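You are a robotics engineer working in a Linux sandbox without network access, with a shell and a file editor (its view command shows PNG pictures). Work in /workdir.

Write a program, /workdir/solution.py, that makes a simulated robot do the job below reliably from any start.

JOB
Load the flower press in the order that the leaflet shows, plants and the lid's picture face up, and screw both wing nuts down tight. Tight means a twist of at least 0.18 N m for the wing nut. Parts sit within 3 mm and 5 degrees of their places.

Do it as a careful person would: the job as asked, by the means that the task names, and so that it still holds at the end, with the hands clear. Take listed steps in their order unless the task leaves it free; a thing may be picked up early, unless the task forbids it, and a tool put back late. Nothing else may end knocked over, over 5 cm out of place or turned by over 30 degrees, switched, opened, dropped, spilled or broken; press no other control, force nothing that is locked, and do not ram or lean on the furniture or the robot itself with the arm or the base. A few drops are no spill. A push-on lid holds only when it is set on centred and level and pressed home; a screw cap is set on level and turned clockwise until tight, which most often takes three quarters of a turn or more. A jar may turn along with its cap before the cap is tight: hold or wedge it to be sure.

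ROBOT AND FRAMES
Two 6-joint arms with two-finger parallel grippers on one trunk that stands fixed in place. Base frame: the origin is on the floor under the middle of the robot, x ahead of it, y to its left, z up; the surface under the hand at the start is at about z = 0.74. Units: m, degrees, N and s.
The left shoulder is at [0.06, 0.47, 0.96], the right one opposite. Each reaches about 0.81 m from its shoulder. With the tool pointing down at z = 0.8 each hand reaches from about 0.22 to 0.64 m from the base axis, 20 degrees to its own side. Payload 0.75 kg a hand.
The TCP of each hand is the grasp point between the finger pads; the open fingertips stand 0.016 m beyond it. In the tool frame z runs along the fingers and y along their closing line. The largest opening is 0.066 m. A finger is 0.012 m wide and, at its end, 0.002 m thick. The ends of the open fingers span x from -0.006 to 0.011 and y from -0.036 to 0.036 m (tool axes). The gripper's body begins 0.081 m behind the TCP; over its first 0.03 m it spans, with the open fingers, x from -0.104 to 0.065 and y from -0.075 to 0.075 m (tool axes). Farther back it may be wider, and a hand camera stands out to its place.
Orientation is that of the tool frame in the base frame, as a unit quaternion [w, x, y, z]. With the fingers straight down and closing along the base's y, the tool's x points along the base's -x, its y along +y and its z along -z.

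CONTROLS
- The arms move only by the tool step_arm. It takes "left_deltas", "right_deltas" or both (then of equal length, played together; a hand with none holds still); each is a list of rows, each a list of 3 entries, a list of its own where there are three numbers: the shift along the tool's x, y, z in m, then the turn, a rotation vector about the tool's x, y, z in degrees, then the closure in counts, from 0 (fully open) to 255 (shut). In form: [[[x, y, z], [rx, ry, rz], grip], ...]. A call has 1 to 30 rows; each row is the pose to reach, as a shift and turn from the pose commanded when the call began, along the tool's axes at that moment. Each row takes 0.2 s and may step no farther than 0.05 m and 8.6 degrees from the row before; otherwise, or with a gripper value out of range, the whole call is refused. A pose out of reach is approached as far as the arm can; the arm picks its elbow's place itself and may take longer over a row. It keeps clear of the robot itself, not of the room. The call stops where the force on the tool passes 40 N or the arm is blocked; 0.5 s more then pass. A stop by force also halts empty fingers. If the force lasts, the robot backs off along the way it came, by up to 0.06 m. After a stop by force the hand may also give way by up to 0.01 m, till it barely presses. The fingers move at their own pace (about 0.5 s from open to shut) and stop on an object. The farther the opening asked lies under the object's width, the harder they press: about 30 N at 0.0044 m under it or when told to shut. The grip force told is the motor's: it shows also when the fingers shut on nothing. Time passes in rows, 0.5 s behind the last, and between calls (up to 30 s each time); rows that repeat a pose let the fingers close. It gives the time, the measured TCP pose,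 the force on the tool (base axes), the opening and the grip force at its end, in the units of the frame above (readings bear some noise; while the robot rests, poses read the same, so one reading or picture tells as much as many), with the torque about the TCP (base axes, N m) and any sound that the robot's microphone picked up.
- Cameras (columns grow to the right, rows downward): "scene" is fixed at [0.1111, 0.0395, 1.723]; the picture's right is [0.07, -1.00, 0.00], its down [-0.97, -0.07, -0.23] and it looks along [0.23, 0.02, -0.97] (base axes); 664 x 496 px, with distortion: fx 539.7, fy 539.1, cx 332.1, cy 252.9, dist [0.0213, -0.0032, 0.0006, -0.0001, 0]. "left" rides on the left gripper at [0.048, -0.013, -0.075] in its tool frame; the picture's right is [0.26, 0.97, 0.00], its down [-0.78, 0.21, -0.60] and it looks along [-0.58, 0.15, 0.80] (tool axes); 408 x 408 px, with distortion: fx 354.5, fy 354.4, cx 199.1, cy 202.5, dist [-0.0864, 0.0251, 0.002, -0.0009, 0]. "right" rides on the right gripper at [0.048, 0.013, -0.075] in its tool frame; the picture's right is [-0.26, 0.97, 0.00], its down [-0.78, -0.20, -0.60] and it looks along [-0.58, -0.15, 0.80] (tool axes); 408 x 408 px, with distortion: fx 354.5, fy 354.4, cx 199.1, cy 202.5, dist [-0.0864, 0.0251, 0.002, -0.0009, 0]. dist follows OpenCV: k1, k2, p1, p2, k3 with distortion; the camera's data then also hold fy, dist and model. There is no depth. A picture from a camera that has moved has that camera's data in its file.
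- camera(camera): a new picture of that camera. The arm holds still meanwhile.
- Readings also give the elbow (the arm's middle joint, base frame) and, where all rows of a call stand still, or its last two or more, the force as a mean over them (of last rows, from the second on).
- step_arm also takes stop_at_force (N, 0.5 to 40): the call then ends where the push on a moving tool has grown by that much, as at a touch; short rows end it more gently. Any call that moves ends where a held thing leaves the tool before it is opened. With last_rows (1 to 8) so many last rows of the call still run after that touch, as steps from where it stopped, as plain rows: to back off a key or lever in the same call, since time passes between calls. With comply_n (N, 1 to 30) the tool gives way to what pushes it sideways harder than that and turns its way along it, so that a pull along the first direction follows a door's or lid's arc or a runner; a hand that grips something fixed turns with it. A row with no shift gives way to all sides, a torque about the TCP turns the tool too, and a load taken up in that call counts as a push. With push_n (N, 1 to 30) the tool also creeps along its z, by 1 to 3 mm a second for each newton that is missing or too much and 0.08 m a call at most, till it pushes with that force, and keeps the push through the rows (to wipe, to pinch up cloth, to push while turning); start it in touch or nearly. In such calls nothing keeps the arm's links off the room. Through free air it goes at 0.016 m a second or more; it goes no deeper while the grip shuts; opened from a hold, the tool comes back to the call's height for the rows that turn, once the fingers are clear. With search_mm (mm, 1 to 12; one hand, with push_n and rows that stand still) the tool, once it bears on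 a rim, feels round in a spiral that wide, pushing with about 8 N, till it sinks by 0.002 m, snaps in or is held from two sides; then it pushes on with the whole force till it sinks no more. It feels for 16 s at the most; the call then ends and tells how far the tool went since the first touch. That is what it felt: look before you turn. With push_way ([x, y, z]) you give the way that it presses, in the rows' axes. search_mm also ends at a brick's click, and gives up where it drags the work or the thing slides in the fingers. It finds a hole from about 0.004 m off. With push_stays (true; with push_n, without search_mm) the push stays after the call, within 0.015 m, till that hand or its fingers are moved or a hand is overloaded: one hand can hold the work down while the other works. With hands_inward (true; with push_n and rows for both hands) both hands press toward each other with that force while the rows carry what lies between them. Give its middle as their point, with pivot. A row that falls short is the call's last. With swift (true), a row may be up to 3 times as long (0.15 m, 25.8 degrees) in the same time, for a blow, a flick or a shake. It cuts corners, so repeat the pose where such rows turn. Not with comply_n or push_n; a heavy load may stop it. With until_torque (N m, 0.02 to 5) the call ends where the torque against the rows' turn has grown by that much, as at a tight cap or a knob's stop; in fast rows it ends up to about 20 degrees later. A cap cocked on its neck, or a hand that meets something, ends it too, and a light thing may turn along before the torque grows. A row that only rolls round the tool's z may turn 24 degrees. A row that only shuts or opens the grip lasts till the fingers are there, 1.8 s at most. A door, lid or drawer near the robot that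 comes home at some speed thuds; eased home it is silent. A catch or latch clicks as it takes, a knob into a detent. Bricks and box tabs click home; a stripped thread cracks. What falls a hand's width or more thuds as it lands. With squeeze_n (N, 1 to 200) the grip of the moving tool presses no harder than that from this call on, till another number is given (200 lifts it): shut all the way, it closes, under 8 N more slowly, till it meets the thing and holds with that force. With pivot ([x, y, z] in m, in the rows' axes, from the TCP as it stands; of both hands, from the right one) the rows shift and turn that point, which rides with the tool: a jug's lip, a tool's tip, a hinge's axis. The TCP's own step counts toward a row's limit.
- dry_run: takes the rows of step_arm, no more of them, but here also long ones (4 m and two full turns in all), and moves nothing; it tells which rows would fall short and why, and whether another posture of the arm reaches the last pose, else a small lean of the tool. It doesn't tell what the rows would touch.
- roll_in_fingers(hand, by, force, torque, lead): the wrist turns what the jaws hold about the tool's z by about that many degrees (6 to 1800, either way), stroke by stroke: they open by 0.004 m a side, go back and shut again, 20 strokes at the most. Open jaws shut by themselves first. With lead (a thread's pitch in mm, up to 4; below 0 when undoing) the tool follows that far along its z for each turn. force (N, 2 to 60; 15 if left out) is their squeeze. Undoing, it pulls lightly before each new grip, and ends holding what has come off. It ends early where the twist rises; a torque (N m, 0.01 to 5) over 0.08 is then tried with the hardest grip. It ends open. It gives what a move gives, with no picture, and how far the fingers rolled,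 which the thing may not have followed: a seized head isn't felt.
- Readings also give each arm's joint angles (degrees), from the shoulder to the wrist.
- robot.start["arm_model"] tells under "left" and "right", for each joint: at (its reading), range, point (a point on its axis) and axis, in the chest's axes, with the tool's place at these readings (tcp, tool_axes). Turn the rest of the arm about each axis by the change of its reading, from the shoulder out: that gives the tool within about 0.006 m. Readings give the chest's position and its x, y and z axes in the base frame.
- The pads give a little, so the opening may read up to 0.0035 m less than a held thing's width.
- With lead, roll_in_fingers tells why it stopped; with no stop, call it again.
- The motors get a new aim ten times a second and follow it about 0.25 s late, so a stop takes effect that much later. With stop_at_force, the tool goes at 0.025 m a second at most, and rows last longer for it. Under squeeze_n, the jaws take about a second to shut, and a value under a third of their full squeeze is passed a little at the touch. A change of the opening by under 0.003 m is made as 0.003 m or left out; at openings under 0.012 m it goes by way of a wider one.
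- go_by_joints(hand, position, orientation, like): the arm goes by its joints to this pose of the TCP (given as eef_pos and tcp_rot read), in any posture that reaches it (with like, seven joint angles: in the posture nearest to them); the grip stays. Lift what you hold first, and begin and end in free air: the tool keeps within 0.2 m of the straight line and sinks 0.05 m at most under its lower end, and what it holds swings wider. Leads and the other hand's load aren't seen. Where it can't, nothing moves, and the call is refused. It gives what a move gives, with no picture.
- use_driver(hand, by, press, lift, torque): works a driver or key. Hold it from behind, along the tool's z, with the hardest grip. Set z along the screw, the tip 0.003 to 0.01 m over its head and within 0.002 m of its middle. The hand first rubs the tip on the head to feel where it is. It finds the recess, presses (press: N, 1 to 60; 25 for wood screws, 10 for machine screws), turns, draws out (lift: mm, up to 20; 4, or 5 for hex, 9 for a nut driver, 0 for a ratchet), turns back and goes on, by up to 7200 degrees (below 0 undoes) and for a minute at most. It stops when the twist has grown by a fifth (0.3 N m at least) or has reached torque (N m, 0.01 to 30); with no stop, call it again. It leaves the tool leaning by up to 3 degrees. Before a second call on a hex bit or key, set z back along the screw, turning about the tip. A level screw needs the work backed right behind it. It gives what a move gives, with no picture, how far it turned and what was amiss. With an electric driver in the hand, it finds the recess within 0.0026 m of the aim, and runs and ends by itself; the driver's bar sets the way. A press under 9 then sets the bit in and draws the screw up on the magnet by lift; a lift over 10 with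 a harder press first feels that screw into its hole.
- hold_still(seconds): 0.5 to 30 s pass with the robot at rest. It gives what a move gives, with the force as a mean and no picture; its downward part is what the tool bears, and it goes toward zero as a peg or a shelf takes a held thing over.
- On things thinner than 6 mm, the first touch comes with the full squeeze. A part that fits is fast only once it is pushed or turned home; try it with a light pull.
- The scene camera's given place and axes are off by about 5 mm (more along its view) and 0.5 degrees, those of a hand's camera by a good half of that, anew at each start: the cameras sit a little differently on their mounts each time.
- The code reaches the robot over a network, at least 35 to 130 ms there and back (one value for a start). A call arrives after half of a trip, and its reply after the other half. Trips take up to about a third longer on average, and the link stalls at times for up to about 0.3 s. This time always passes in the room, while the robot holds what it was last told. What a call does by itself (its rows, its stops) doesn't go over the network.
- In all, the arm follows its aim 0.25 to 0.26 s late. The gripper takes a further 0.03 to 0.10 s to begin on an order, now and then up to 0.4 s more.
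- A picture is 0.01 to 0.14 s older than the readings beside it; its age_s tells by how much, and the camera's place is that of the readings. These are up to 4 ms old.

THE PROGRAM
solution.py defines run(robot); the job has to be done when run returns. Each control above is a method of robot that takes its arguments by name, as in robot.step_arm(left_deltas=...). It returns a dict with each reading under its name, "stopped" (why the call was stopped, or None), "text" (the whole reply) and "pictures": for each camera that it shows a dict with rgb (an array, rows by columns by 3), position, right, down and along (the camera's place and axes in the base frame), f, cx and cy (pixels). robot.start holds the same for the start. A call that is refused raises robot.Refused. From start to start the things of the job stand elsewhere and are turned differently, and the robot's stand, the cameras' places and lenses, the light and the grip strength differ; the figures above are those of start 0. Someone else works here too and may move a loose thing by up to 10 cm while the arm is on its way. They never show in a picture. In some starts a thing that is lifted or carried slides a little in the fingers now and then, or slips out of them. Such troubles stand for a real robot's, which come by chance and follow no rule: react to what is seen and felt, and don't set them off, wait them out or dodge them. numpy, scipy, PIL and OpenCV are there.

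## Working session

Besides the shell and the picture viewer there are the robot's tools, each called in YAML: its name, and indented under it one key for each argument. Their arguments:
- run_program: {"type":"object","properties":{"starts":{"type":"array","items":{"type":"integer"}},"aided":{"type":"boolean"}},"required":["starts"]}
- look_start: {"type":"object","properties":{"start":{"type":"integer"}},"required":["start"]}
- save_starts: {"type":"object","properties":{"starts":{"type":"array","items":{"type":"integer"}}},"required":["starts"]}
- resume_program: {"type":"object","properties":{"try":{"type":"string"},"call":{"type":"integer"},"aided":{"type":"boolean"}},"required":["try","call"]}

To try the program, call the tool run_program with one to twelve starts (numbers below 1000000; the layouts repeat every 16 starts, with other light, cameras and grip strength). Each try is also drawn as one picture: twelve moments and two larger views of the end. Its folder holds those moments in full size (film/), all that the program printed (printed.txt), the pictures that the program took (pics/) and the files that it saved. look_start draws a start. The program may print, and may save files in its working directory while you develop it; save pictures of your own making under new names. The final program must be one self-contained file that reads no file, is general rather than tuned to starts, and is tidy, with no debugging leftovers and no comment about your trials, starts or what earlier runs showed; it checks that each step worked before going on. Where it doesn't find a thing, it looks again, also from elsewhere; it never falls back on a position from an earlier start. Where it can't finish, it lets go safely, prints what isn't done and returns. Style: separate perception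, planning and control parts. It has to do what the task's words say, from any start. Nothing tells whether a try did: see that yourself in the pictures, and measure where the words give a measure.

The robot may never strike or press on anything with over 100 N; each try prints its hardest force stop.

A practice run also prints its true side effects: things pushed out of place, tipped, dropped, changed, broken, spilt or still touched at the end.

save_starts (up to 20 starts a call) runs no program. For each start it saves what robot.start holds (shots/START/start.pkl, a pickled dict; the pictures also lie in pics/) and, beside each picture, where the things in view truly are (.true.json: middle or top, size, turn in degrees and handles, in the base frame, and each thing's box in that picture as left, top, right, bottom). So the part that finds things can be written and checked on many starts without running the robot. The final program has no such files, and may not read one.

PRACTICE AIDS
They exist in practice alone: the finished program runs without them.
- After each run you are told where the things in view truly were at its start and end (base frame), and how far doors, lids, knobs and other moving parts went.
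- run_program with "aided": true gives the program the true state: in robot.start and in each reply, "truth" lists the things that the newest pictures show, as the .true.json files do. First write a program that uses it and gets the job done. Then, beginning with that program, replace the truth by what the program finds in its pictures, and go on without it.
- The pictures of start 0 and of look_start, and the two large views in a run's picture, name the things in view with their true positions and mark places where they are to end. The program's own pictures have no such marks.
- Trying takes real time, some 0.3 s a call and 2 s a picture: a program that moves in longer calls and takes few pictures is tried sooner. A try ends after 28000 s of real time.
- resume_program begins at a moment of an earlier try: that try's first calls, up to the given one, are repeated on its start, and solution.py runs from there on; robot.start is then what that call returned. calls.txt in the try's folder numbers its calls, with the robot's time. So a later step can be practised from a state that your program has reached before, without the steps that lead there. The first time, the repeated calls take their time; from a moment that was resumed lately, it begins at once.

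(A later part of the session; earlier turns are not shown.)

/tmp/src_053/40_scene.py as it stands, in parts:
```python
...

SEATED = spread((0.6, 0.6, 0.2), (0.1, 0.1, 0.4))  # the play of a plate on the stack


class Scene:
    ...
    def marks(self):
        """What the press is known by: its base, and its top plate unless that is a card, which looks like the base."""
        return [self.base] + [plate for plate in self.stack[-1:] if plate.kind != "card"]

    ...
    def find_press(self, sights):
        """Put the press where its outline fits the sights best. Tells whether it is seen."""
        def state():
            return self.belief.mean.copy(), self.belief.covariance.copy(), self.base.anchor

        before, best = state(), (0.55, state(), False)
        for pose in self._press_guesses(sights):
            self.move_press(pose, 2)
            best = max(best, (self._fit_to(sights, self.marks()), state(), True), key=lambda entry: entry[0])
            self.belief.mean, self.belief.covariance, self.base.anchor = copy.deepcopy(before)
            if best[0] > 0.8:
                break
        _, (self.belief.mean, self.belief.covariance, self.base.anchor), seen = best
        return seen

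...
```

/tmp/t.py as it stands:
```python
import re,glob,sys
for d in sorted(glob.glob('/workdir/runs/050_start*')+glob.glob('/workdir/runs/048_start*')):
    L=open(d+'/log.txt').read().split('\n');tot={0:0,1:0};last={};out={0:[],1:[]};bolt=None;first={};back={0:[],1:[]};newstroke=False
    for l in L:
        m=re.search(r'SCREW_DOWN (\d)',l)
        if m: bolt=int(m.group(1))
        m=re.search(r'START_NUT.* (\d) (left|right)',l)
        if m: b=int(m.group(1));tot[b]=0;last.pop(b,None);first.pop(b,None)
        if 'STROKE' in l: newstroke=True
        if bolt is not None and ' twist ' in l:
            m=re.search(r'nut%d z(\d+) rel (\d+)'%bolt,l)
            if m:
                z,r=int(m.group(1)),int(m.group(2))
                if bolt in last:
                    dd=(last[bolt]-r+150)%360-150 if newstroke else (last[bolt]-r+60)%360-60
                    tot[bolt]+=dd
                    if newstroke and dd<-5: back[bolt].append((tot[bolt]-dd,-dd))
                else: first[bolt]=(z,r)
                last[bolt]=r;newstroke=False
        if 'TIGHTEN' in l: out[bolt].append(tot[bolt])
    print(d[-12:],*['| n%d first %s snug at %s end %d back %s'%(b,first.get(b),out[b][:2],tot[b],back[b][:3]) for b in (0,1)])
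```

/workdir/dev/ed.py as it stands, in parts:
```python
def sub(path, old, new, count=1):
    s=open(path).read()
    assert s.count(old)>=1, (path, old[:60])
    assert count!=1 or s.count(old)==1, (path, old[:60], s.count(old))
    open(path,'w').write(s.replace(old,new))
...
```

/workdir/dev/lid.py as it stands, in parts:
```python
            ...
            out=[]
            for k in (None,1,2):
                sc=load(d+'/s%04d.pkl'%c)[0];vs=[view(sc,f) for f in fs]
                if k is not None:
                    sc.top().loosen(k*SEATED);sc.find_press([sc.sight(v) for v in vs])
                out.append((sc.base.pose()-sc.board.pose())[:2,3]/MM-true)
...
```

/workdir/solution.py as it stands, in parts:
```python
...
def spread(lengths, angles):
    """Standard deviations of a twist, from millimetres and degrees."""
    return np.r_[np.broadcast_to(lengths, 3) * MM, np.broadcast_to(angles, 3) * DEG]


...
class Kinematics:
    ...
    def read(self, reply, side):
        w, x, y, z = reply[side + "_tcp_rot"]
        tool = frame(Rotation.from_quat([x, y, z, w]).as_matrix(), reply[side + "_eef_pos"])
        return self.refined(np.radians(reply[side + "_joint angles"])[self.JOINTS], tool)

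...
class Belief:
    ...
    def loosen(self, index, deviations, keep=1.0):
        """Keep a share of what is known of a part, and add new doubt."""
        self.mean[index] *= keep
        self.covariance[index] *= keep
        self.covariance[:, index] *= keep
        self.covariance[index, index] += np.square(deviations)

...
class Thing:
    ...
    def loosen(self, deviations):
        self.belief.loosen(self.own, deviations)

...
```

```bash
cd /workdir; export OMP_NUM_THREADS=1; cp solution.py /tmp/solution_053.py; python3 - <<'E'
exec(open('dev/ed.py').read())
sub(S,"SEATED = spread((0.6, 0.6, 0.2), (0.1, 0.1, 0.4))  # the play of a plate on the stack\n","SEATED = spread((0.6, 0.6, 0.2), (0.1, 0.1, 0.4))  # how well the place of a plate on the stack is known\nPLAY = spread((1.2, 1.2, 0), (0, 0, 0.8))  # how far it may shift there, on the bolts\n")
sub(S,"        before, best = state(), (0.55, state(), False)\n","        for plate in self.marks()[1:]:\n            plate.loosen(PLAY)\n        before, best = state(), (0.55, state(), False)\n")
E
sed -n '/def find_press/,/return seen/p' src/40_scene.py; sed -i 's/sc.top().loosen(k\*SEATED);//; s/(None,1,2)/(None,1)/' dev/lid.py; timeout 500 python3 dev/lid.py | tail -4; dev/build.sh dev/dbg.py
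```

```text
    def find_press(self, sights):
        """Put the press where its outline fits the sights best. Tells whether it is seen."""
        def state():
            return self.belief.mean.copy(), self.belief.covariance.copy(), self.base.anchor

        for plate in self.marks()[1:]:
            plate.loosen(PLAY)
        before, best = state(), (0.55, state(), False)
        for pose in self._press_guesses(sights):
            self.move_press(pose, 2)
            best = max(best, (self._fit_to(sights, self.marks()), state(), True), key=lambda entry: entry[0])
            self.belief.mean, self.belief.covariance, self.base.anchor = copy.deepcopy(before)
            if best[0] > 0.8:
                break
        _, (self.belief.mean, self.belief.covariance, self.base.anchor), seen = best
        return seen
050_start152 1010 [-1.5  2.2] [-0.3  0.7]
[[-1.02  0.94]
 [-0.22  0.18]] [[1.04 0.88]
 [0.78 0.62]]
2913 solution.py
```

run_program:
  starts: [172,173,174,175,176,177,178,179,180,181,182,183]
  aided: true

```text
start 172: the program ran to its end; ended at 3363 s after 1563 calls; force stops 0; side effects: none; picture: runs/054_start172/film.png
truly, at the start (base frame, m): flower press base middle [0.5, 0.074, 0.769], turned -90.0 degrees; corrugated card middle [0.325, 0.189, 0.757], turned -89.0 degrees; pansy blotter middle [0.325, -0.041, 0.756], turned -91.0 degrees; corrugated card middle [0.413, 0.189, 0.757], turned -91.0 degrees; fern blotter middle [0.413, -0.041, 0.756], turned -89.0 degrees; corrugated card middle [0.585, 0.19, 0.757], turned -88.0 degrees; flower press lid middle [0.404, -0.075, 0.763], turned 1.0 degrees; wing nut middle [0.528, 0.207, 0.753], turned -89.0 degrees; wing nut middle [0.529, -0.127, 0.753], turned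 102.0 degrees; flower press board middle [0.45, 0.074, 0.747], turned -90.0 degrees
truly, at the end (base frame, m): flower press base middle [0.519, 0.059, 0.769], turned -91.0 degrees; corrugated card middle [0.519, 0.059, 0.766], turned -92.0 degrees; pansy blotter middle [0.519, 0.059, 0.763], turned -92.0 degrees; corrugated card middle [0.519, 0.059, 0.76], turned -91.0 degrees; fern blotter middle [0.519, 0.059, 0.769], turned -92.0 degrees; corrugated card middle [0.519, 0.06, 0.772], turned -92.0 degrees; flower press lid middle [0.519, 0.06, 0.78], turned -91.0 degrees; wing nut middle [0.518, -0.017, 0.796], turned -16.0 degrees; wing nut middle [0.521, 0.135, 0.796], turned -177.0 degrees
Trying again, as the lid is not where it was
Trying again, as the left arm cannot reach
Trying again, as the left arm was stopped in row 11 (left hand): the held thing left the tool; the commanded pose is now the measured one
Trying again, as the left arm was stopped in row 18 (left hand): the held thing left the tool; the commanded pose is now the measured one
Trying again, as the nut is not where it was
Trying again, as the left hand does not hold what it should
Trying again, as the nut is not where it was
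The press is loaded and both wing nuts are tight.
calls 1563 robot s 3363 real s 6279 cpu 447

start 173: the program ran to its end; ended at 838 s after 344 calls; force stops 0; side effects: none; picture: runs/054_start173/film.png
truly, at the start (base frame, m): flower press base middle [0.505, 0.055, 0.769], turned -90.0 degrees; corrugated card middle [0.33, 0.17, 0.757], turned -89.0 degrees; pansy blotter middle [0.33, -0.062, 0.767], turned -91.0 degrees; corrugated card middle [0.418, 0.17, 0.757], turned -92.0 degrees; fern blotter middle [0.418, -0.06, 0.767], turned -89.0 degrees; corrugated card middle [0.59, 0.17, 0.757], turned -89.0 degrees; flower press lid middle [0.373, -0.149, 0.758], turned -168.0 degrees; wing nut middle [0.451, 0.318, 0.747], turned 171.0 degrees; wing nut middle [0.557, -0.21, 0.747], turned -164.0 degrees; flower press board middle [0.455, 0.055, 0.747], turned -90.0 degrees
truly, at the end (base frame, m): flower press base middle [0.506, 0.054, 0.769], turned -90.0 degrees; corrugated card middle [0.503, 0.053, 0.79], turned -90.0 degrees; pansy blotter middle [0.507, 0.053, 0.763], turned -90.0 degrees; corrugated card middle [0.507, 0.053, 0.76], turned -90.0 degrees; fern blotter middle [0.417, -0.059, 0.756], turned -89.0 degrees; corrugated card middle [0.59, 0.17, 0.757], turned -89.0 degrees; flower press lid middle [0.388, -0.204, 0.75], turned -175.0 degrees; wing nut middle [0.451, 0.318, 0.747], turned 171.0 degrees; wing nut middle [0.557, -0.21, 0.747], turned -164.0 degrees
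Trying again, as the right arm was stopped in row 6 (right hand): the held thing left the tool; the commanded pose is now the measured one
Trying again, as the left arm was stopped in row 3 (left hand): the held thing left the tool; the commanded pose is now the measured one
Trying again, as the press is not to be seen
Trying again, as the press is not to be seen
Trying again, as the press is not to be seen
Trying again, as the press is not to be seen
Trying again, as the press is not to be seen
Not done: put on the card; put on the fern; put on the card; put on the lid; tighten the left wing nut; tighten the right wing nut; put the press back in its place; check that the wing nuts hold.
calls 344 robot s 838 real s 1080 cpu 144

start 174: the program ran to its end; ended at 1992 s after 917 calls; force stops 0; side effects: none; picture: runs/054_start174/film.png
truly, at the start (base frame, m): flower press base middle [0.455, 0.205, 0.769], turned -90.0 degrees; corrugated card middle [0.28, 0.32, 0.757], turned -89.0 degrees; pansy blotter middle [0.28, 0.09, 0.756], turned -91.0 degrees; corrugated card middle [0.368, 0.32, 0.757], turned -91.0 degrees; fern blotter middle [0.368, 0.09, 0.756], turned -89.0 degrees; corrugated card middle [0.54, 0.32, 0.757], turned -89.0 degrees; flower press lid middle [0.451, -0.005, 0.752], turned 65.0 degrees; wing nut middle [0.461, 0.443, 0.752], turned 122.0 degrees; wing nut middle [0.344, -0.022, 0.753], turned -168.0 degrees; flower press board middle [0.405, 0.205, 0.747], turned -90.0 degrees; flower press leaflet middle [0.69, 0.205, 0.873], turned -90.0 degrees
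truly, at the end (base frame, m): flower press base middle [0.456, 0.205, 0.769], turned -90.0 degrees; corrugated card middle [0.455, 0.206, 0.772], turned -90.0 degrees; pansy blotter middle [0.455, 0.205, 0.763], turned -90.0 degrees; corrugated card middle [0.455, 0.205, 0.766], turned -90.0 degrees; fern blotter middle [0.455, 0.205, 0.769], turned -90.0 degrees; corrugated card middle [0.455, 0.205, 0.76], turned -90.0 degrees; flower press lid middle [0.455, 0.206, 0.78], turned 90.0 degrees; wing nut middle [0.456, 0.129, 0.796], turned 174.0 degrees; wing nut middle [0.456, 0.281, 0.796], turned 5.0 degrees; flower press board middle [0.407, 0.205, 0.747], turned -90.0 degrees
The press is loaded and both wing nuts are tight.
calls 917 robot s 1992 real s 4447 cpu 267

start 175: the program ran to its end; ended at 2680 s after 1222 calls; force stops 0; side effects: none; picture: runs/054_start175/film.png
truly, at the start (base frame, m): flower press base middle [0.555, 0.205, 0.769], turned -90.0 degrees; corrugated card middle [0.38, 0.32, 0.757], turned -89.0 degrees; pansy blotter middle [0.38, 0.09, 0.756], turned -91.0 degrees; corrugated card middle [0.468, 0.32, 0.757], turned -91.0 degrees; fern blotter middle [0.468, 0.09, 0.756], turned -89.0 degrees; corrugated card middle [0.64, 0.32, 0.757], turned -88.0 degrees; flower press lid middle [0.418, 0.103, 0.763], turned 179.0 degrees; wing nut middle [0.483, 0.45, 0.747], turned -69.0 degrees; wing nut middle [0.58, -0.034, 0.748], turned -161.0 degrees; flower press board middle [0.505, 0.205, 0.747], turned -90.0 degrees; flower press leaflet middle [0.79, 0.205, 0.873], turned -90.0 degrees
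truly, at the end (base frame, m): flower press base middle [0.556, 0.208, 0.769], turned -90.0 degrees; corrugated card middle [0.556, 0.207, 0.766], turned -89.0 degrees; pansy blotter middle [0.556, 0.207, 0.763], turned -89.0 degrees; corrugated card middle [0.556, 0.207, 0.76], turned -89.0 degrees; corrugated card middle [0.555, 0.208, 0.772], turned -90.0 degrees; flower press lid middle [0.555, 0.208, 0.78], turned 90.0 degrees; wing nut middle [0.556, 0.284, 0.796], turned -175.0 degrees; wing nut middle [0.556, 0.132, 0.796], turned 0.0 degrees
Trying again, as the right hand does not hold what it should
Trying again, as the right arm was stopped in row 7 (right hand): the held thing left the tool; the commanded pose is now the measured one
Trying again, as the nut is not where it was
The press is loaded and both wing nuts are tight.
calls 1222 robot s 2680 real s 4905 cpu 335

start 176: the program ran to its end; ended at 2480 s after 1152 calls; force stops 0; side effects: none; picture: runs/054_start176/film.png
truly, at the start (base frame, m): flower press base middle [0.455, 0.105, 0.769], turned -90.0 degrees; corrugated card middle [0.28, 0.22, 0.757], turned -89.0 degrees; pansy blotter middle [0.28, -0.01, 0.756], turned -91.0 degrees; corrugated card middle [0.368, 0.22, 0.757], turned -91.0 degrees; fern blotter middle [0.368, -0.01, 0.756], turned -89.0 degrees; corrugated card middle [0.54, 0.22, 0.757], turned -88.0 degrees; flower press lid middle [0.332, 0.013, 0.763], turned 58.0 degrees; wing nut middle [0.458, 0.309, 0.753], turned -91.0 degrees; wing nut middle [0.544, -0.11, 0.753], turned 91.0 degrees; flower press board middle [0.405, 0.105, 0.747], turned -90.0 degrees; flower press leaflet middle [0.69, 0.105, 0.873], turned -90.0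 degrees
truly, at the end (base frame, m): flower press base middle [0.456, 0.105, 0.769], turned -90.0 degrees; corrugated card middle [0.455, 0.105, 0.766], turned -90.0 degrees; pansy blotter middle [0.455, 0.106, 0.763], turned -90.0 degrees; fern blotter middle [0.455, 0.106, 0.769], turned -90.0 degrees; corrugated card middle [0.455, 0.107, 0.772], turned -90.0 degrees; flower press lid middle [0.455, 0.106, 0.78], turned 90.0 degrees; wing nut middle [0.455, 0.181, 0.796], turned -11.0 degrees; wing nut middle [0.456, 0.029, 0.796], turned -24.0 degrees
Trying again, as the left arm was stopped in row 4 (left hand): the held thing left the tool; the commanded pose is now the measured one
While clearing the hands: the left arm fell short of a pose
While clearing the hands: the right arm fell short of a pose
Trying again, as the left arm fell short of a pose
While clearing the hands: the right arm fell short of a pose
The press is loaded and both wing nuts are tight.
calls 1152 robot s 2480 real s 4856 cpu 267

start 177: the program ran to its end; ended at 2036 s after 986 calls; force stops 0; side effects: none; picture: runs/054_start177/film.png
truly, at the start (base frame, m): flower press base middle [0.505, 0.155, 0.769], turned -90.0 degrees; corrugated card middle [0.33, 0.27, 0.757], turned -89.0 degrees; pansy blotter middle [0.33, 0.04, 0.756], turned -91.0 degrees; corrugated card middle [0.418, 0.27, 0.757], turned -91.0 degrees; fern blotter middle [0.418, 0.04, 0.756], turned -89.0 degrees; corrugated card middle [0.59, 0.27, 0.757], turned -89.0 degrees; flower press lid middle [0.59, 0.04, 0.761], turned -91.0 degrees; wing nut middle [0.429, 0.397, 0.747], turned -40.0 degrees; wing nut middle [0.495, 0.001, 0.753], turned -77.0 degrees; flower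 press board middle [0.455, 0.155, 0.747], turned -90.0 degrees; flower press leaflet middle [0.74, 0.155, 0.873], turned -90.0 degrees
truly, at the end (base frame, m): flower press base middle [0.506, 0.155, 0.769], turned -90.0 degrees; corrugated card middle [0.505, 0.155, 0.766], turned -90.0 degrees; pansy blotter middle [0.505, 0.154, 0.763], turned -90.0 degrees; corrugated card middle [0.505, 0.154, 0.76], turned -90.0 degrees; fern blotter middle [0.505, 0.155, 0.769], turned -90.0 degrees; corrugated card middle [0.505, 0.155, 0.772], turned -90.0 degrees; flower press lid middle [0.505, 0.155, 0.78], turned -90.0 degrees; wing nut middle [0.506, 0.079, 0.796], turned -180.0 degrees; wing nut middle [0.507, 0.231, 0.796], turned -179.0 degrees
The press is loaded and both wing nuts are tight.
calls 986 robot s 2036 real s 4409 cpu 191

start 178: the program ran to its end; ended at 2401 s after 1135 calls; force stops 0; side effects: none; picture: runs/054_start178/film.png
truly, at the start (base frame, m): flower press base middle [0.505, 0.055, 0.769], turned -90.0 degrees; corrugated card middle [0.33, 0.17, 0.757], turned -89.0 degrees; pansy blotter middle [0.33, -0.06, 0.756], turned -91.0 degrees; corrugated card middle [0.418, 0.17, 0.757], turned -91.0 degrees; fern blotter middle [0.418, -0.06, 0.756], turned -89.0 degrees; corrugated card middle [0.59, 0.17, 0.757], turned -89.0 degrees; flower press lid middle [0.59, -0.06, 0.761], turned -91.0 degrees; wing nut middle [0.421, 0.308, 0.747], turned 55.0 degrees; wing nut middle [0.478, -0.185, 0.747], turned -142.0 degrees; flower press board middle [0.455, 0.055, 0.747], turned -90.0 degrees; flower press leaflet middle [0.74, 0.055, 0.873], turned -90.0 degrees
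truly, at the end (base frame, m): flower press base middle [0.512, 0.053, 0.769], turned -91.0 degrees; corrugated card middle [0.511, 0.053, 0.766], turned -91.0 degrees; pansy blotter middle [0.511, 0.053, 0.763], turned -91.0 degrees; corrugated card middle [0.511, 0.054, 0.76], turned -91.0 degrees; fern blotter middle [0.511, 0.052, 0.769], turned -91.0 degrees; corrugated card middle [0.511, 0.052, 0.772], turned -91.0 degrees; flower press lid middle [0.511, 0.052, 0.78], turned -91.0 degrees; wing nut middle [0.512, 0.129, 0.796], turned 173.0 degrees; wing nut middle [0.511, -0.023, 0.796], turned 178.0 degrees
Trying again, as the left hand does not hold what it should
The press is loaded and both wing nuts are tight.
calls 1135 robot s 2401 real s 4945 cpu 256

start 179: the program ran to its end; ended at 2180 s after 1036 calls; force stops 1, the hardest at 40 N; side effects: none; picture: runs/054_start179/film.png
truly, at the start (base frame, m): flower press base middle [0.455, 0.105, 0.769], turned -90.0 degrees; corrugated card middle [0.28, 0.22, 0.757], turned -89.0 degrees; pansy blotter middle [0.28, -0.01, 0.756], turned -91.0 degrees; corrugated card middle [0.368, 0.22, 0.757], turned -91.0 degrees; fern blotter middle [0.368, -0.01, 0.756], turned -89.0 degrees; corrugated card middle [0.54, 0.22, 0.757], turned -89.0 degrees; flower press lid middle [0.54, -0.01, 0.761], turned -91.0 degrees; wing nut middle [0.36, 0.347, 0.747], turned 72.0 degrees; wing nut middle [0.452, -0.123, 0.753], turned 6.0 degrees; flower press board middle [0.405, 0.105, 0.747], turned -90.0 degrees; flower press leaflet middle [0.69, 0.105, 0.873], turned -90.0 degrees
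truly, at the end (base frame, m): flower press base middle [0.457, 0.105, 0.769], turned -90.0 degrees; corrugated card middle [0.455, 0.106, 0.772], turned -90.0 degrees; pansy blotter middle [0.456, 0.104, 0.763], turned -90.0 degrees; corrugated card middle [0.456, 0.104, 0.76], turned -90.0 degrees; fern blotter middle [0.455, 0.105, 0.769], turned -90.0 degrees; corrugated card middle [0.456, 0.105, 0.766], turned -90.0 degrees; flower press lid middle [0.456, 0.104, 0.78], turned -91.0 degrees; wing nut middle [0.457, 0.181, 0.796], turned -7.0 degrees; wing nut middle [0.457, 0.029, 0.796], turned 174.0 degrees
The press is loaded and both wing nuts are tight.
calls 1036 robot s 2180 real s 4597 cpu 214

start 180: the program ran to its end; ended at 2990 s after 1324 calls; force stops 0; side effects: none; picture: runs/054_start180/film.png
truly, at the start (base frame, m): flower press base middle [0.555, 0.055, 0.769], turned -90.0 degrees; corrugated card middle [0.38, 0.17, 0.757], turned -89.0 degrees; pansy blotter middle [0.38, -0.06, 0.756], turned -91.0 degrees; corrugated card middle [0.468, 0.17, 0.757], turned -91.0 degrees; fern blotter middle [0.468, -0.06, 0.756], turned -89.0 degrees; corrugated card middle [0.64, 0.17, 0.757], turned -88.0 degrees; flower press lid middle [0.429, -0.068, 0.763], turned 93.0 degrees; wing nut middle [0.563, 0.256, 0.753], turned 86.0 degrees; wing nut middle [0.537, -0.142, 0.753], turned 125.0 degrees; flower press board middle [0.505, 0.055, 0.747], turned -90.0 degrees
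truly, at the end (base frame, m): flower press base middle [0.557, 0.055, 0.769], turned -90.0 degrees; corrugated card middle [0.556, 0.055, 0.766], turned -91.0 degrees; pansy blotter middle [0.556, 0.055, 0.763], turned -91.0 degrees; corrugated card middle [0.556, 0.055, 0.76], turned -91.0 degrees; fern blotter middle [0.556, 0.054, 0.769], turned -91.0 degrees; corrugated card middle [0.557, 0.054, 0.772], turned -91.0 degrees; flower press lid middle [0.557, 0.054, 0.78], turned 89.0 degrees; wing nut middle [0.557, 0.131, 0.796], turned 174.0 degrees; wing nut middle [0.556, -0.021, 0.796], turned -174.0 degrees
Trying again, as the left arm was stopped in row 7 (left hand): the held thing left the tool; the commanded pose is now the measured one
Trying again, as the left arm was stopped in row 6 (left hand): the held thing left the tool; the commanded pose is now the measured one
The press is loaded and both wing nuts are tight.
calls 1324 robot s 2990 real s 5307 cpu 394

start 181: the program ran to its end; ended at 2284 s after 1088 calls; force stops 0; side effects: none; picture: runs/054_start181/film.png
truly, at the start (base frame, m): flower press base middle [0.455, 0.155, 0.769], turned -90.0 degrees; corrugated card middle [0.28, 0.27, 0.757], turned -89.0 degrees; pansy blotter middle [0.28, 0.04, 0.756], turned -91.0 degrees; corrugated card middle [0.368, 0.27, 0.757], turned -92.0 degrees; fern blotter middle [0.368, 0.039, 0.766], turned -89.0 degrees; corrugated card middle [0.54, 0.27, 0.757], turned -89.0 degrees; flower press lid middle [0.369, -0.03, 0.761], turned 93.0 degrees; wing nut middle [0.457, 0.373, 0.753], turned 48.0 degrees; wing nut middle [0.459, -0.091, 0.747], turned 128.0 degrees; flower press board middle [0.405,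 0.155, 0.747], turned -90.0 degrees; flower press leaflet middle [0.69, 0.155, 0.873], turned -90.0 degrees
truly, at the end (base frame, m): flower press base middle [0.456, 0.154, 0.769], turned -90.0 degrees; corrugated card middle [0.455, 0.155, 0.772], turned -90.0 degrees; pansy blotter middle [0.455, 0.153, 0.763], turned -90.0 degrees; corrugated card middle [0.455, 0.153, 0.76], turned -90.0 degrees; fern blotter middle [0.455, 0.154, 0.769], turned -90.0 degrees; corrugated card middle [0.455, 0.154, 0.766], turned -90.0 degrees; flower press lid middle [0.455, 0.154, 0.78], turned 90.0 degrees; wing nut middle [0.456, 0.23, 0.796], turned -9.0 degrees; wing nut middle [0.456, 0.078, 0.796], turned -34.0 degrees; flower press board middle [0.405, 0.155, 0.747], turned -90.0 degrees
The press is loaded and both wing nuts are tight.
calls 1088 robot s 2284 real s 4960 cpu 312

start 182: the program ran to its end; ended at 2042 s after 953 calls; force stops 0; side effects: none; picture: runs/054_start182/film.png
truly, at the start (base frame, m): flower press base middle [0.505, 0.205, 0.769], turned -90.0 degrees; corrugated card middle [0.33, 0.32, 0.757], turned -89.0 degrees; pansy blotter middle [0.33, 0.09, 0.756], turned -91.0 degrees; corrugated card middle [0.418, 0.32, 0.757], turned -91.0 degrees; fern blotter middle [0.418, 0.09, 0.756], turned -89.0 degrees; corrugated card middle [0.59, 0.32, 0.757], turned -89.0 degrees; flower press lid middle [0.59, 0.09, 0.761], turned -91.0 degrees; wing nut middle [0.514, 0.338, 0.753], turned -130.0 degrees; wing nut middle [0.446, -0.043, 0.747], turned 105.0 degrees; flower press board middle [0.455, 0.205, 0.747], turned -90.0 degrees; flower press leaflet middle [0.74, 0.205, 0.873], turned -90.0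 degrees
truly, at the end (base frame, m): flower press base middle [0.506, 0.205, 0.769], turned -90.0 degrees; corrugated card middle [0.506, 0.204, 0.766], turned -90.0 degrees; pansy blotter middle [0.506, 0.204, 0.763], turned -90.0 degrees; corrugated card middle [0.506, 0.204, 0.76], turned -90.0 degrees; fern blotter middle [0.506, 0.204, 0.769], turned -90.0 degrees; corrugated card middle [0.506, 0.204, 0.772], turned -90.0 degrees; flower press lid middle [0.505, 0.204, 0.78], turned -90.0 degrees; wing nut middle [0.506, 0.281, 0.796], turned -177.0 degrees; wing nut middle [0.507, 0.129, 0.796], turned 169.0 degrees; flower press board middle [0.455, 0.205, 0.747], turned -90.0 degrees
Trying again, as the card is not where it was
The press is loaded and both wing nuts are tight.
calls 953 robot s 2042 real s 4355 cpu 239

start 183: the program ran to its end; ended at 2413 s after 1231 calls; force stops 0; side effects: none; picture: runs/054_start183/film.png
truly, at the start (base frame, m): flower press base middle [0.505, 0.105, 0.769], turned -90.0 degrees; corrugated card middle [0.33, 0.22, 0.757], turned -89.0 degrees; pansy blotter middle [0.33, -0.01, 0.756], turned -91.0 degrees; corrugated card middle [0.418, 0.22, 0.757], turned -91.0 degrees; fern blotter middle [0.418, -0.01, 0.756], turned -89.0 degrees; corrugated card middle [0.59, 0.22, 0.757], turned -88.0 degrees; flower press lid middle [0.368, -0.004, 0.763], turned 123.0 degrees; wing nut middle [0.5, 0.261, 0.753], turned 49.0 degrees; wing nut middle [0.512, -0.145, 0.747], turned -98.0 degrees; flower press board middle [0.455, 0.105, 0.747], turned -90.0 degrees; flower press leaflet middle [0.74, 0.105, 0.873], turned -90.0 degrees
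truly, at the end (base frame, m): flower press base middle [0.506, 0.106, 0.769], turned -90.0 degrees; corrugated card middle [0.506, 0.107, 0.766], turned -90.0 degrees; pansy blotter middle [0.506, 0.106, 0.763], turned -90.0 degrees; corrugated card middle [0.506, 0.106, 0.76], turned -90.0 degrees; fern blotter middle [0.506, 0.106, 0.769], turned -90.0 degrees; corrugated card middle [0.506, 0.105, 0.772], turned -90.0 degrees; flower press lid middle [0.505, 0.107, 0.78], turned 90.0 degrees; wing nut middle [0.506, 0.182, 0.796], turned -179.0 degrees; wing nut middle [0.506, 0.03, 0.796], turned -4.0 degrees
The press is loaded and both wing nuts are tight.
calls 1231 robot s 2413 real s 4998 cpu 245
```

```bash
cd /workdir; export OMP_NUM_THREADS=1; sed -i "s#glob.glob('/workdir/runs/050_start\*')+glob.glob('/workdir/runs/048_start\*')#glob.glob('/workdir/runs/054_start*')#" /tmp/t.py; python3 /tmp/t.py; for r in 172 178 174; do echo == $r; grep -o "board \[.*" runs/054_start$r/log.txt | uniq | awk 'NR==1||NR%6==0{printf "%s; ",$0} END{print $0}'; done
```

```text
054_start172 | n0 first (801, 57) snug at [1906, 2286] end 2302 back [] | n1 first (801, 235) snug at [1926, 1955] end 1961 back [(1031, 13), (1962, 7)]
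054_start173 | n0 first None snug at [] end 0 back [] | n1 first None snug at [] end 0 back []
054_start174 | n0 first (801, 245) snug at [1914] end 1954 back [] | n1 first (801, 55) snug at [1921] end 1952 back []
054_start175 | n0 first (801, 68) snug at [1921, 1936] end 1954 back [(1954, 18)] | n1 first (801, 234) snug at [1911] end 1946 back []
054_start176 | n0 first (801, 234) snug at [1916, 1929] end 1957 back [(1957, 28)] | n1 first (801, 213) snug at [1910] end 1950 back []
054_start177 | n0 first (801, 63) snug at [1917, 1937] end 1953 back [(1953, 16)] | n1 first (801, 46) snug at [1903] end 1938 back []
054_start178 | n0 first (801, 56) snug at [1903, 1928] end 1953 back [(1919, 16), (1953, 25)] | n1 first (801, 46) snug at [1902] end 1939 back []
054_start179 | n0 first (801, 232) snug at [1915, 1937] end 1950 back [(1950, 13)] | n1 first (801, 45) snug at [1908] end 1942 back []
054_start180 | n0 first (801, 56) snug at [1921] end 1952 back [] | n1 first (801, 57) snug at [1908] end 1945 back []
054_start181 | n0 first (801, 236) snug at [1921, 1918] end 1956 back [(1956, 38)] | n1 first (801, 227) snug at [1940] end 1973 back []
054_start182 | n0 first (801, 67) snug at [1914] end 1959 back [(1922, 8)] | n1 first (801, 54) snug at [1921] end 1956 back []
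054_start183 | n0 first (801, 56) snug at [1909, 1922] end 1948 back [(1948, 26), (1948, 6)] | n1 first (801, 46) snug at [1722, 1748] end 1761 back [(1761, 13)]
== 172
board [450  74] y-90; board [468  61] y-91; board [469  61] y-92; board [468  61] y-92; board [469  61] y-92
== 178
board [455  55] y-90; board [461  53] y-91; board [462  52] y-91
== 174
board [407 205] y-90; board [407 205] y-90
```

```bash
cd /workdir; n=$(grep -n "PRINT Trying" runs/054_start173/log.txt | sed -n 2p | cut -d: -f1); sed -n "$((n-16)),$((n+36))p" runs/054_start173/log.txt | cut -c1-170
```

```text
 181  414        aim [ 0.5 -0.4 -0.5  0.7 -0.3 -0.1] 1.06
 182  416        aim [-0.4 -1.  -1.1 -0.1 -0.8 -0.7] 2.08
 183  419        aim [-1.1 -0.3  0.9 -1.1 -0.3  1.1] 1.59
 184  422        aim [1.3 0.1 0.6 1.5 0.1 1.3] 2.02
 185  425        aim [0.5 0.3 0.4 0.6 0.3 1. ] 1.06
 187  425      pic left 0.84 204 | lid 47/56 card 71/93
 187  425      pic right 0.79 378 | card 52/118 card 127/127 fern 71/71
 187  425        vs card[0 1 3] y-1 t1/2
 187  425      miss [ 0.1  0.6 -0.9 -0.4  0.4 -2.3] 1.37
 188  429        aim [-0.5 -0.  -1.9  0.2  0.2 -0.7] 1.13
 189  431        aim [-0.9  0.7 -0.9 -0.1  1.   0.3] 2.06
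 190  434        aim [ 0.1 -1.2 -0.9  0.4 -1.1  0.2] 2.35
 191  437        aim [-0.9 -0.2  0.6 -0.1  0.2  1.9] 1.23
 192  438      TEXT stopped in row 3 (left hand): the held thing left the tool; the commanded pose is now the measured one
 192  438      !! the left arm was stopped in row 3 (left hand): the held thing left the tool; the commanded pose is now the measured one
 192  438    !! the left arm was stopped in row 3 (left hand): the held thing left the tool; the commanded pose is now the measured one
 192  438  PRINT Trying again, as the left arm was stopped in row 3 (left hand): the held thing left the tool; the commanded pose is now the measured one
 192  438  RECOVER
 201  458  SURVEY
 206  474    pic scene 0.90 1054 | lid 181/184 card 118/118 fern 142/142 pansy 51/130 nut 96/97 nut 89/109
 209  483    pic left 0.90 478 | card 88/94 fern 73/73 nut 81/95
 212  491    pic left 0.94 680 | lid 175/184 card 41/54 fern 142/142 nut 82/101
 215  498    pic left 0.86 587 | lid 165/172 card 32/32 fern 142/142 pansy 70/126 nut 75/99
 219  513    pic right 0.88 975 | lid 162/170 card 81/81 fern 142/142 pansy 44/142 nut 97/100 nut 95/104
 221  519    pic right 0.99 462 | card 100/100 fern 54/54 nut 101/101
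 223  524    pic right 0.98 464 | card 98/103 fern 56/56 nut 85/89
 225  533    FIND_PRESS 
 225  533    -> False
 225  533    !! the press is not to be seen
 225  533  PRINT Trying again, as the press is not to be seen
 225  533  RECOVER
 231  547  SURVEY
 234  550    pic scene 0.90 1065 | lid 181/184 card 118/118 fern 142/142 pansy 66/130 nut 95/100 nut 89/108
 237  559    pic left 0.80 628 | card 115/123 fern 105/105 pansy 42/142 nut 81/97
 239  565    pic left 0.92 772 | lid 156/184 card 85/94 fern 142/142 nut 75/99
 242  572    pic left 0.84 706 | lid 141/184 card 57/57 fern 138/142 pansy 90/142 nut 76/99
 247  589    pic right 0.85 801 | lid 184/184 card 98/133 fern 142/142 pansy 46/142 nut 96/104
 249  594    pic right 0.91 388 | card 115/142 fern 18/18 nut 96/98
 251  598    pic right 0.89 491 | base 40/84 card 142/142 fern 26/26 nut 93/101
 253  607    FIND_PRESS 
 253  607    -> False
 253  607    !! the press is not to be seen
 253  607  PRINT Trying again, as the press is not to be seen
 253  607  RECOVER
 259  621  SURVEY
 262  624    pic scene 0.91 1075 | lid 180/184 card 118/118 fern 142/142 pansy 72/130 nut 97/101 nut 88/107
 265  632    pic left 0.95 609 | card 137/142 fern 93/93 nut 82/98
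 267  637    pic left 0.88 659 | lid 164/184 card 41/58 fern 142/142 nut 75/101
 269  640    pic left 0.98 347 | card 142/142 fern 84/84
 274  658    pic right 0.94 744 | lid 184/184 card 94/134 fern 142/142 nut 99/104
 276  663    pic right 0.94 606 | card 108/142 fern 95/95 nut 98/100
 278  666    pic right 0.90 496 | base 29/69 card 142/142 fern 70/70 nut 46/50
 280  677    FIND_PRESS 
```

```bash
cd /workdir; cat dev/sv.py; for r in 178 172; do echo == $r; awk '/board \[/{k=$0; sub(/.*board/,"",k); split(k,a,/[][ ]+/); if(px!="" && ((a[2]-px)^2+(a[3]-py)^2)>=4) print "MOVE", pl, "\n  ->", substr($0,1,150); px=a[2];py=a[3];pl=substr($0,1,150)}' runs/054_start$r/log.txt | head -12; grep -n -m1 "board \[" runs/054_start$r/log.txt | cut -c1-160; done; n=$(grep -n "PRINT Trying" runs/054_start176/log.txt | sed -n 1p | cut -d: -f1); sed -n "$((n-6)),$((n+22))p" runs/054_start176/log.txt | cut -c1-260
```

```text
exec(open('/workdir/dev/env.py').read())
KIND.update({'wing nut':'nut','flower press base':'base'})
def replay(path):
    sc,*_=load(path);sc.threaded=set();V=pickle.load(open(path.replace('.pkl','_views.pkl'),'rb'));sights=[];T={}
    for v in V:
        for s,h in sc.hands.items(): h.moved_to(v['q'][s],v['gap'][s])
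        view=View(v['pic'],sc.cameras[v['cam']])
        for t in v['truth'] or []: T[(t['name'],tuple(np.round(t['centre'],2)))]=t
        if not sc.board:
            if sc.find_kit(view): sc.find_resting_plates(sc.sight(view))
            continue
        b=sc.board.pose();f=sc.register(view)
        for s in sights: s.shift(sc.board.pose()@inverse(b))
        if f or not sc.vague(view.camera): sights.append(sc.sight(view))
    return sc,sights,list(T.values())
def report(sc,T):
    b=[t for t in T if t['name']=='flower press board'];off=np.r_[np.array(b[0]['centre'][:2])-sc.board.pose()[:2,3],0] if b else 0;out=[];used=[]
    for p in [sc.base]+[p for p in sc.pieces if p not in sc.stack]:
        c=apply(p.pose(),NUT.middle if p.kind=='nut' else (0,0,.011) if p.kind=='base' else (0,0,-p.shape.thickness/2))+off
        C=[t for t in T if KIND.get(t['name'])==p.kind]
        if not C: out.append(p.kind+'?');continue
        t=min(C,key=lambda t:np.linalg.norm(t['centre']-c));e=(c-t['centre'])/MM;y=wrapped(heading(p.pose())-t['yaw']*DEG,np.pi)/DEG
        bad=np.abs(e).max()>(5 if p.kind=='nut' else 2.6) or (p.kind!='nut' and (abs(y)>2 or abs(slant(p.pose())/DEG-t['tilt'])>2.5))
        out.append(('**%s%s y%.0f t%.0f/%d**'%(p.kind,e.round().astype(int),y,slant(p.pose())/DEG,t['tilt'])) if bad else p.kind)
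    want=list(LEAFLET_ORDER[len(sc.stack):])
    for p in sc.loose(*PLATES): want.remove(p.kind)
    return 'stack %d '%len(sc.stack)+' '.join(out)+(' MISSING %s'%want if want else '')
_f=Scene._fit_to
def _ft(self,sights,things):
    r=_f(self,sights,things)
    if os.environ.get("V"): print("   ",[t.kind for t in things],(things[0].pose()[:3,3]*1000).round() if things else "","%.2f"%r)
    return r
Scene._fit_to=_ft
if __name__=='__main__':
    for path in sys.argv[1:]:
        t0=time.time();sc,sights,T=replay(path);t1=time.time()
        r=sc.find_press(sights)
        if len(sc.stack)<6: sc.find_plates(sights)
        t2=time.time();sc.find_nuts(sights)
        print(path[-28:-4],r,report(sc,T),'%.0f+%.0f+%.0fs'%(t1-t0,t2-t1,time.time()-t2),flush=True)
== 178
MOVE  720 1551      twist 0.08 wind -151 gap 13.8 z785.5 [5.1, -2.2, 10.9] base [486 156 769] y-98 | nut0 z797 rel 122 | nut1 z799 rel 288 | board [455  55 
  ->  732 1574      bear 12 z785.3 [2.5, -2.9, 3.5] base [550 131 769] y-91 | nut0 z797 rel 125 | nut1 z799 rel 287 | board [461  53] y-91
375: 463  992      bear 12 z785.7 [3.4, -2.0, 4.7] base [510  50 769] y-89 | nut0 z801 rel 55 | board [455  55] y-90
== 172
MOVE  716 1662      twist 0.06 wind -151 gap 13.9 z785.7 [7.1, -4.5, 9.7] base [507  66 769] y-94 | nut0 z798 rel 290 | board [451  74] y-90 
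  ->  727 1684      bear 12 z747.8 [-5.1, 4.0, 0.7] base [556  20 769] y-92 | nut0 z798 rel 292 | board [468  60] y-92
527: 659 1529      bear 12 z786.6 [2.8, -2.1, 1.5] base [512  64 769] y-90 | nut0 z801 rel 57 | board [450  74] y-90
 133  341        vs pansy[1 0 3] y-0 t2/0
 133  341      miss [ 0.6  0.6  1.1 -1.6  0.1 -3.7] 2.17
 135  346        aim [-1.   0.9  0.3 -1.1  0.7  0.6] 2.23
 136  349      TEXT stopped in row 4 (left hand): the held thing left the tool; the commanded pose is now the measured one
 136  349      !! the left arm was stopped in row 4 (left hand): the held thing left the tool; the commanded pose is now the measured one
 136  349    !! the left arm was stopped in row 4 (left hand): the held thing left the tool; the commanded pose is now the measured one
 136  349  PRINT Trying again, as the left arm was stopped in row 4 (left hand): the held thing left the tool; the commanded pose is now the measured one
 136  349  RECOVER
 139  356    TEXT left hand out of reach, approached as far as the arm can: row 6 (row 6: the arm would meet the other arm; short by 0.006 m and 0.0 degrees)
 139  356    PRINT While clearing the hands: the left arm fell short of a pose
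 144  364    TEXT right hand out of reach, approached as far as the arm can: row 6 (row 6: the arm would meet the other arm; short by 0.009 m and 0.0 degrees)
 144  364    PRINT While clearing the hands: the right arm fell short of a pose
 145  365  SURVEY
 146  366    TEXT left hand out of reach, approached as far as the arm can: row 1 (row 1: the arm would meet the other arm; short by 0.009 m and 1.0 degrees)
 146  366    !! the left arm fell short of a pose
 146  366  PRINT Trying again, as the left arm fell short of a pose
 146  366  RECOVER
 151  374    TEXT right hand out of reach, approached as far as the arm can: row 5 (row 5: the arm would meet the other arm; short by 0.012 m and 0.0 degrees)
 151  374    PRINT While clearing the hands: the right arm fell short of a pose
 152  375  SURVEY
 157  390    pic scene 0.95 1143 | base 98/132 lid 184/184 card 130/130 card 142/142 fern 142/142 nut 100/106 nut 93/101
 160  400    pic left 0.93 995 | base 73/85 lid 184/184 card 142/142 card 107/107 fern 142/142 nut 78/105 nut 54/81
 162  404    pic left 0.93 750 | base 60/85 lid 115/115 card 107/107 card 72/72 fern 142/142 nut 65/88
 164  408    pic left 0.83 374 | base 30/85 lid 28/28 card 110/110 fern 91/91 nut 13/21
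 169  428    pic right 0.96 892 | base 81/85 lid 137/137 card 140/142 card 85/85 fern 142/142 nut 54/60 nut 87/102
 172  437    pic right 0.91 765 | base 81/132 lid 184/184 card 142/142 card 142/142 fern 37/37 nut 91/98
 174  442    pic right 0.92 695 | base 88/132 lid 175/184 card 89/89 card 105/105 fern 72/72 nut 96/98
 176  451    FIND_PRESS 
 176  451      pic cand base@[457  99 758] t0 share 0.84
```

```bash
cd /workdir; ls; ls src dev; wc -l src/*; md5sum solution.py /tmp/solution_053.py; cat dev/build.sh
```

```text
dev
pics
runs
shots
solution.py
src
src_033
start0
view
dev:
a1.py
a2.py
a3.py
b1.py
b2.py
build.sh
collect.py
ctl0.py
ctl1.py
dbg.py
e1.py
e2.py
e3.py
ed.py
env.py
kin0.py
l1.py
l2.py
lg.sh
lib0.py
lid.py
mont.py
n1.py
n2.py
nutposes.pkl
p1.py
p2.py
p3.py
p4.py
p5.py
p6.py
p7.py
p8.py
q1.py
q2.py
q3.py
q4.py
q5.py
r.py
sp.py
st.sh
sv.py
t1.py
t2.py
t3.py
t4.py
t5.py
t5b.py
t6.py
tab.py
tab2.py
vis0.py
x1.py
x2.py
x3.py
x4.py
x5.py
x6.py
x7.py
y1.py
y2.py

src:
00_head.py
10_shapes.py
20_belief.py
30_find.py
40_scene.py
50_plan.py
55_plan_plates.py
57_plan_nuts.py
70_control.py
80_skills.py
90_job.py
   214 src/00_head.py
   294 src/10_shapes.py
   376 src/20_belief.py
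   215 src/30_find.py
   346 src/40_scene.py
   148 src/50_plan.py
   113 src/55_plan_plates.py
   258 src/57_plan_nuts.py
   232 src/70_control.py
   249 src/80_skills.py
   303 src/90_job.py
  2748 total
a651598b3094134740e9a32258550009  solution.py
62ab39ce5b8cc3268bb98849756d2ac2  /tmp/solution_053.py
#!/bin/bash
# usage: build.sh [extra dev files...]
cd /workdir; cat src/*.py "$@" > solution.py; python3 -c "import ast;ast.parse(open('/workdir/solution.py').read())" && wc -l solution.py
```

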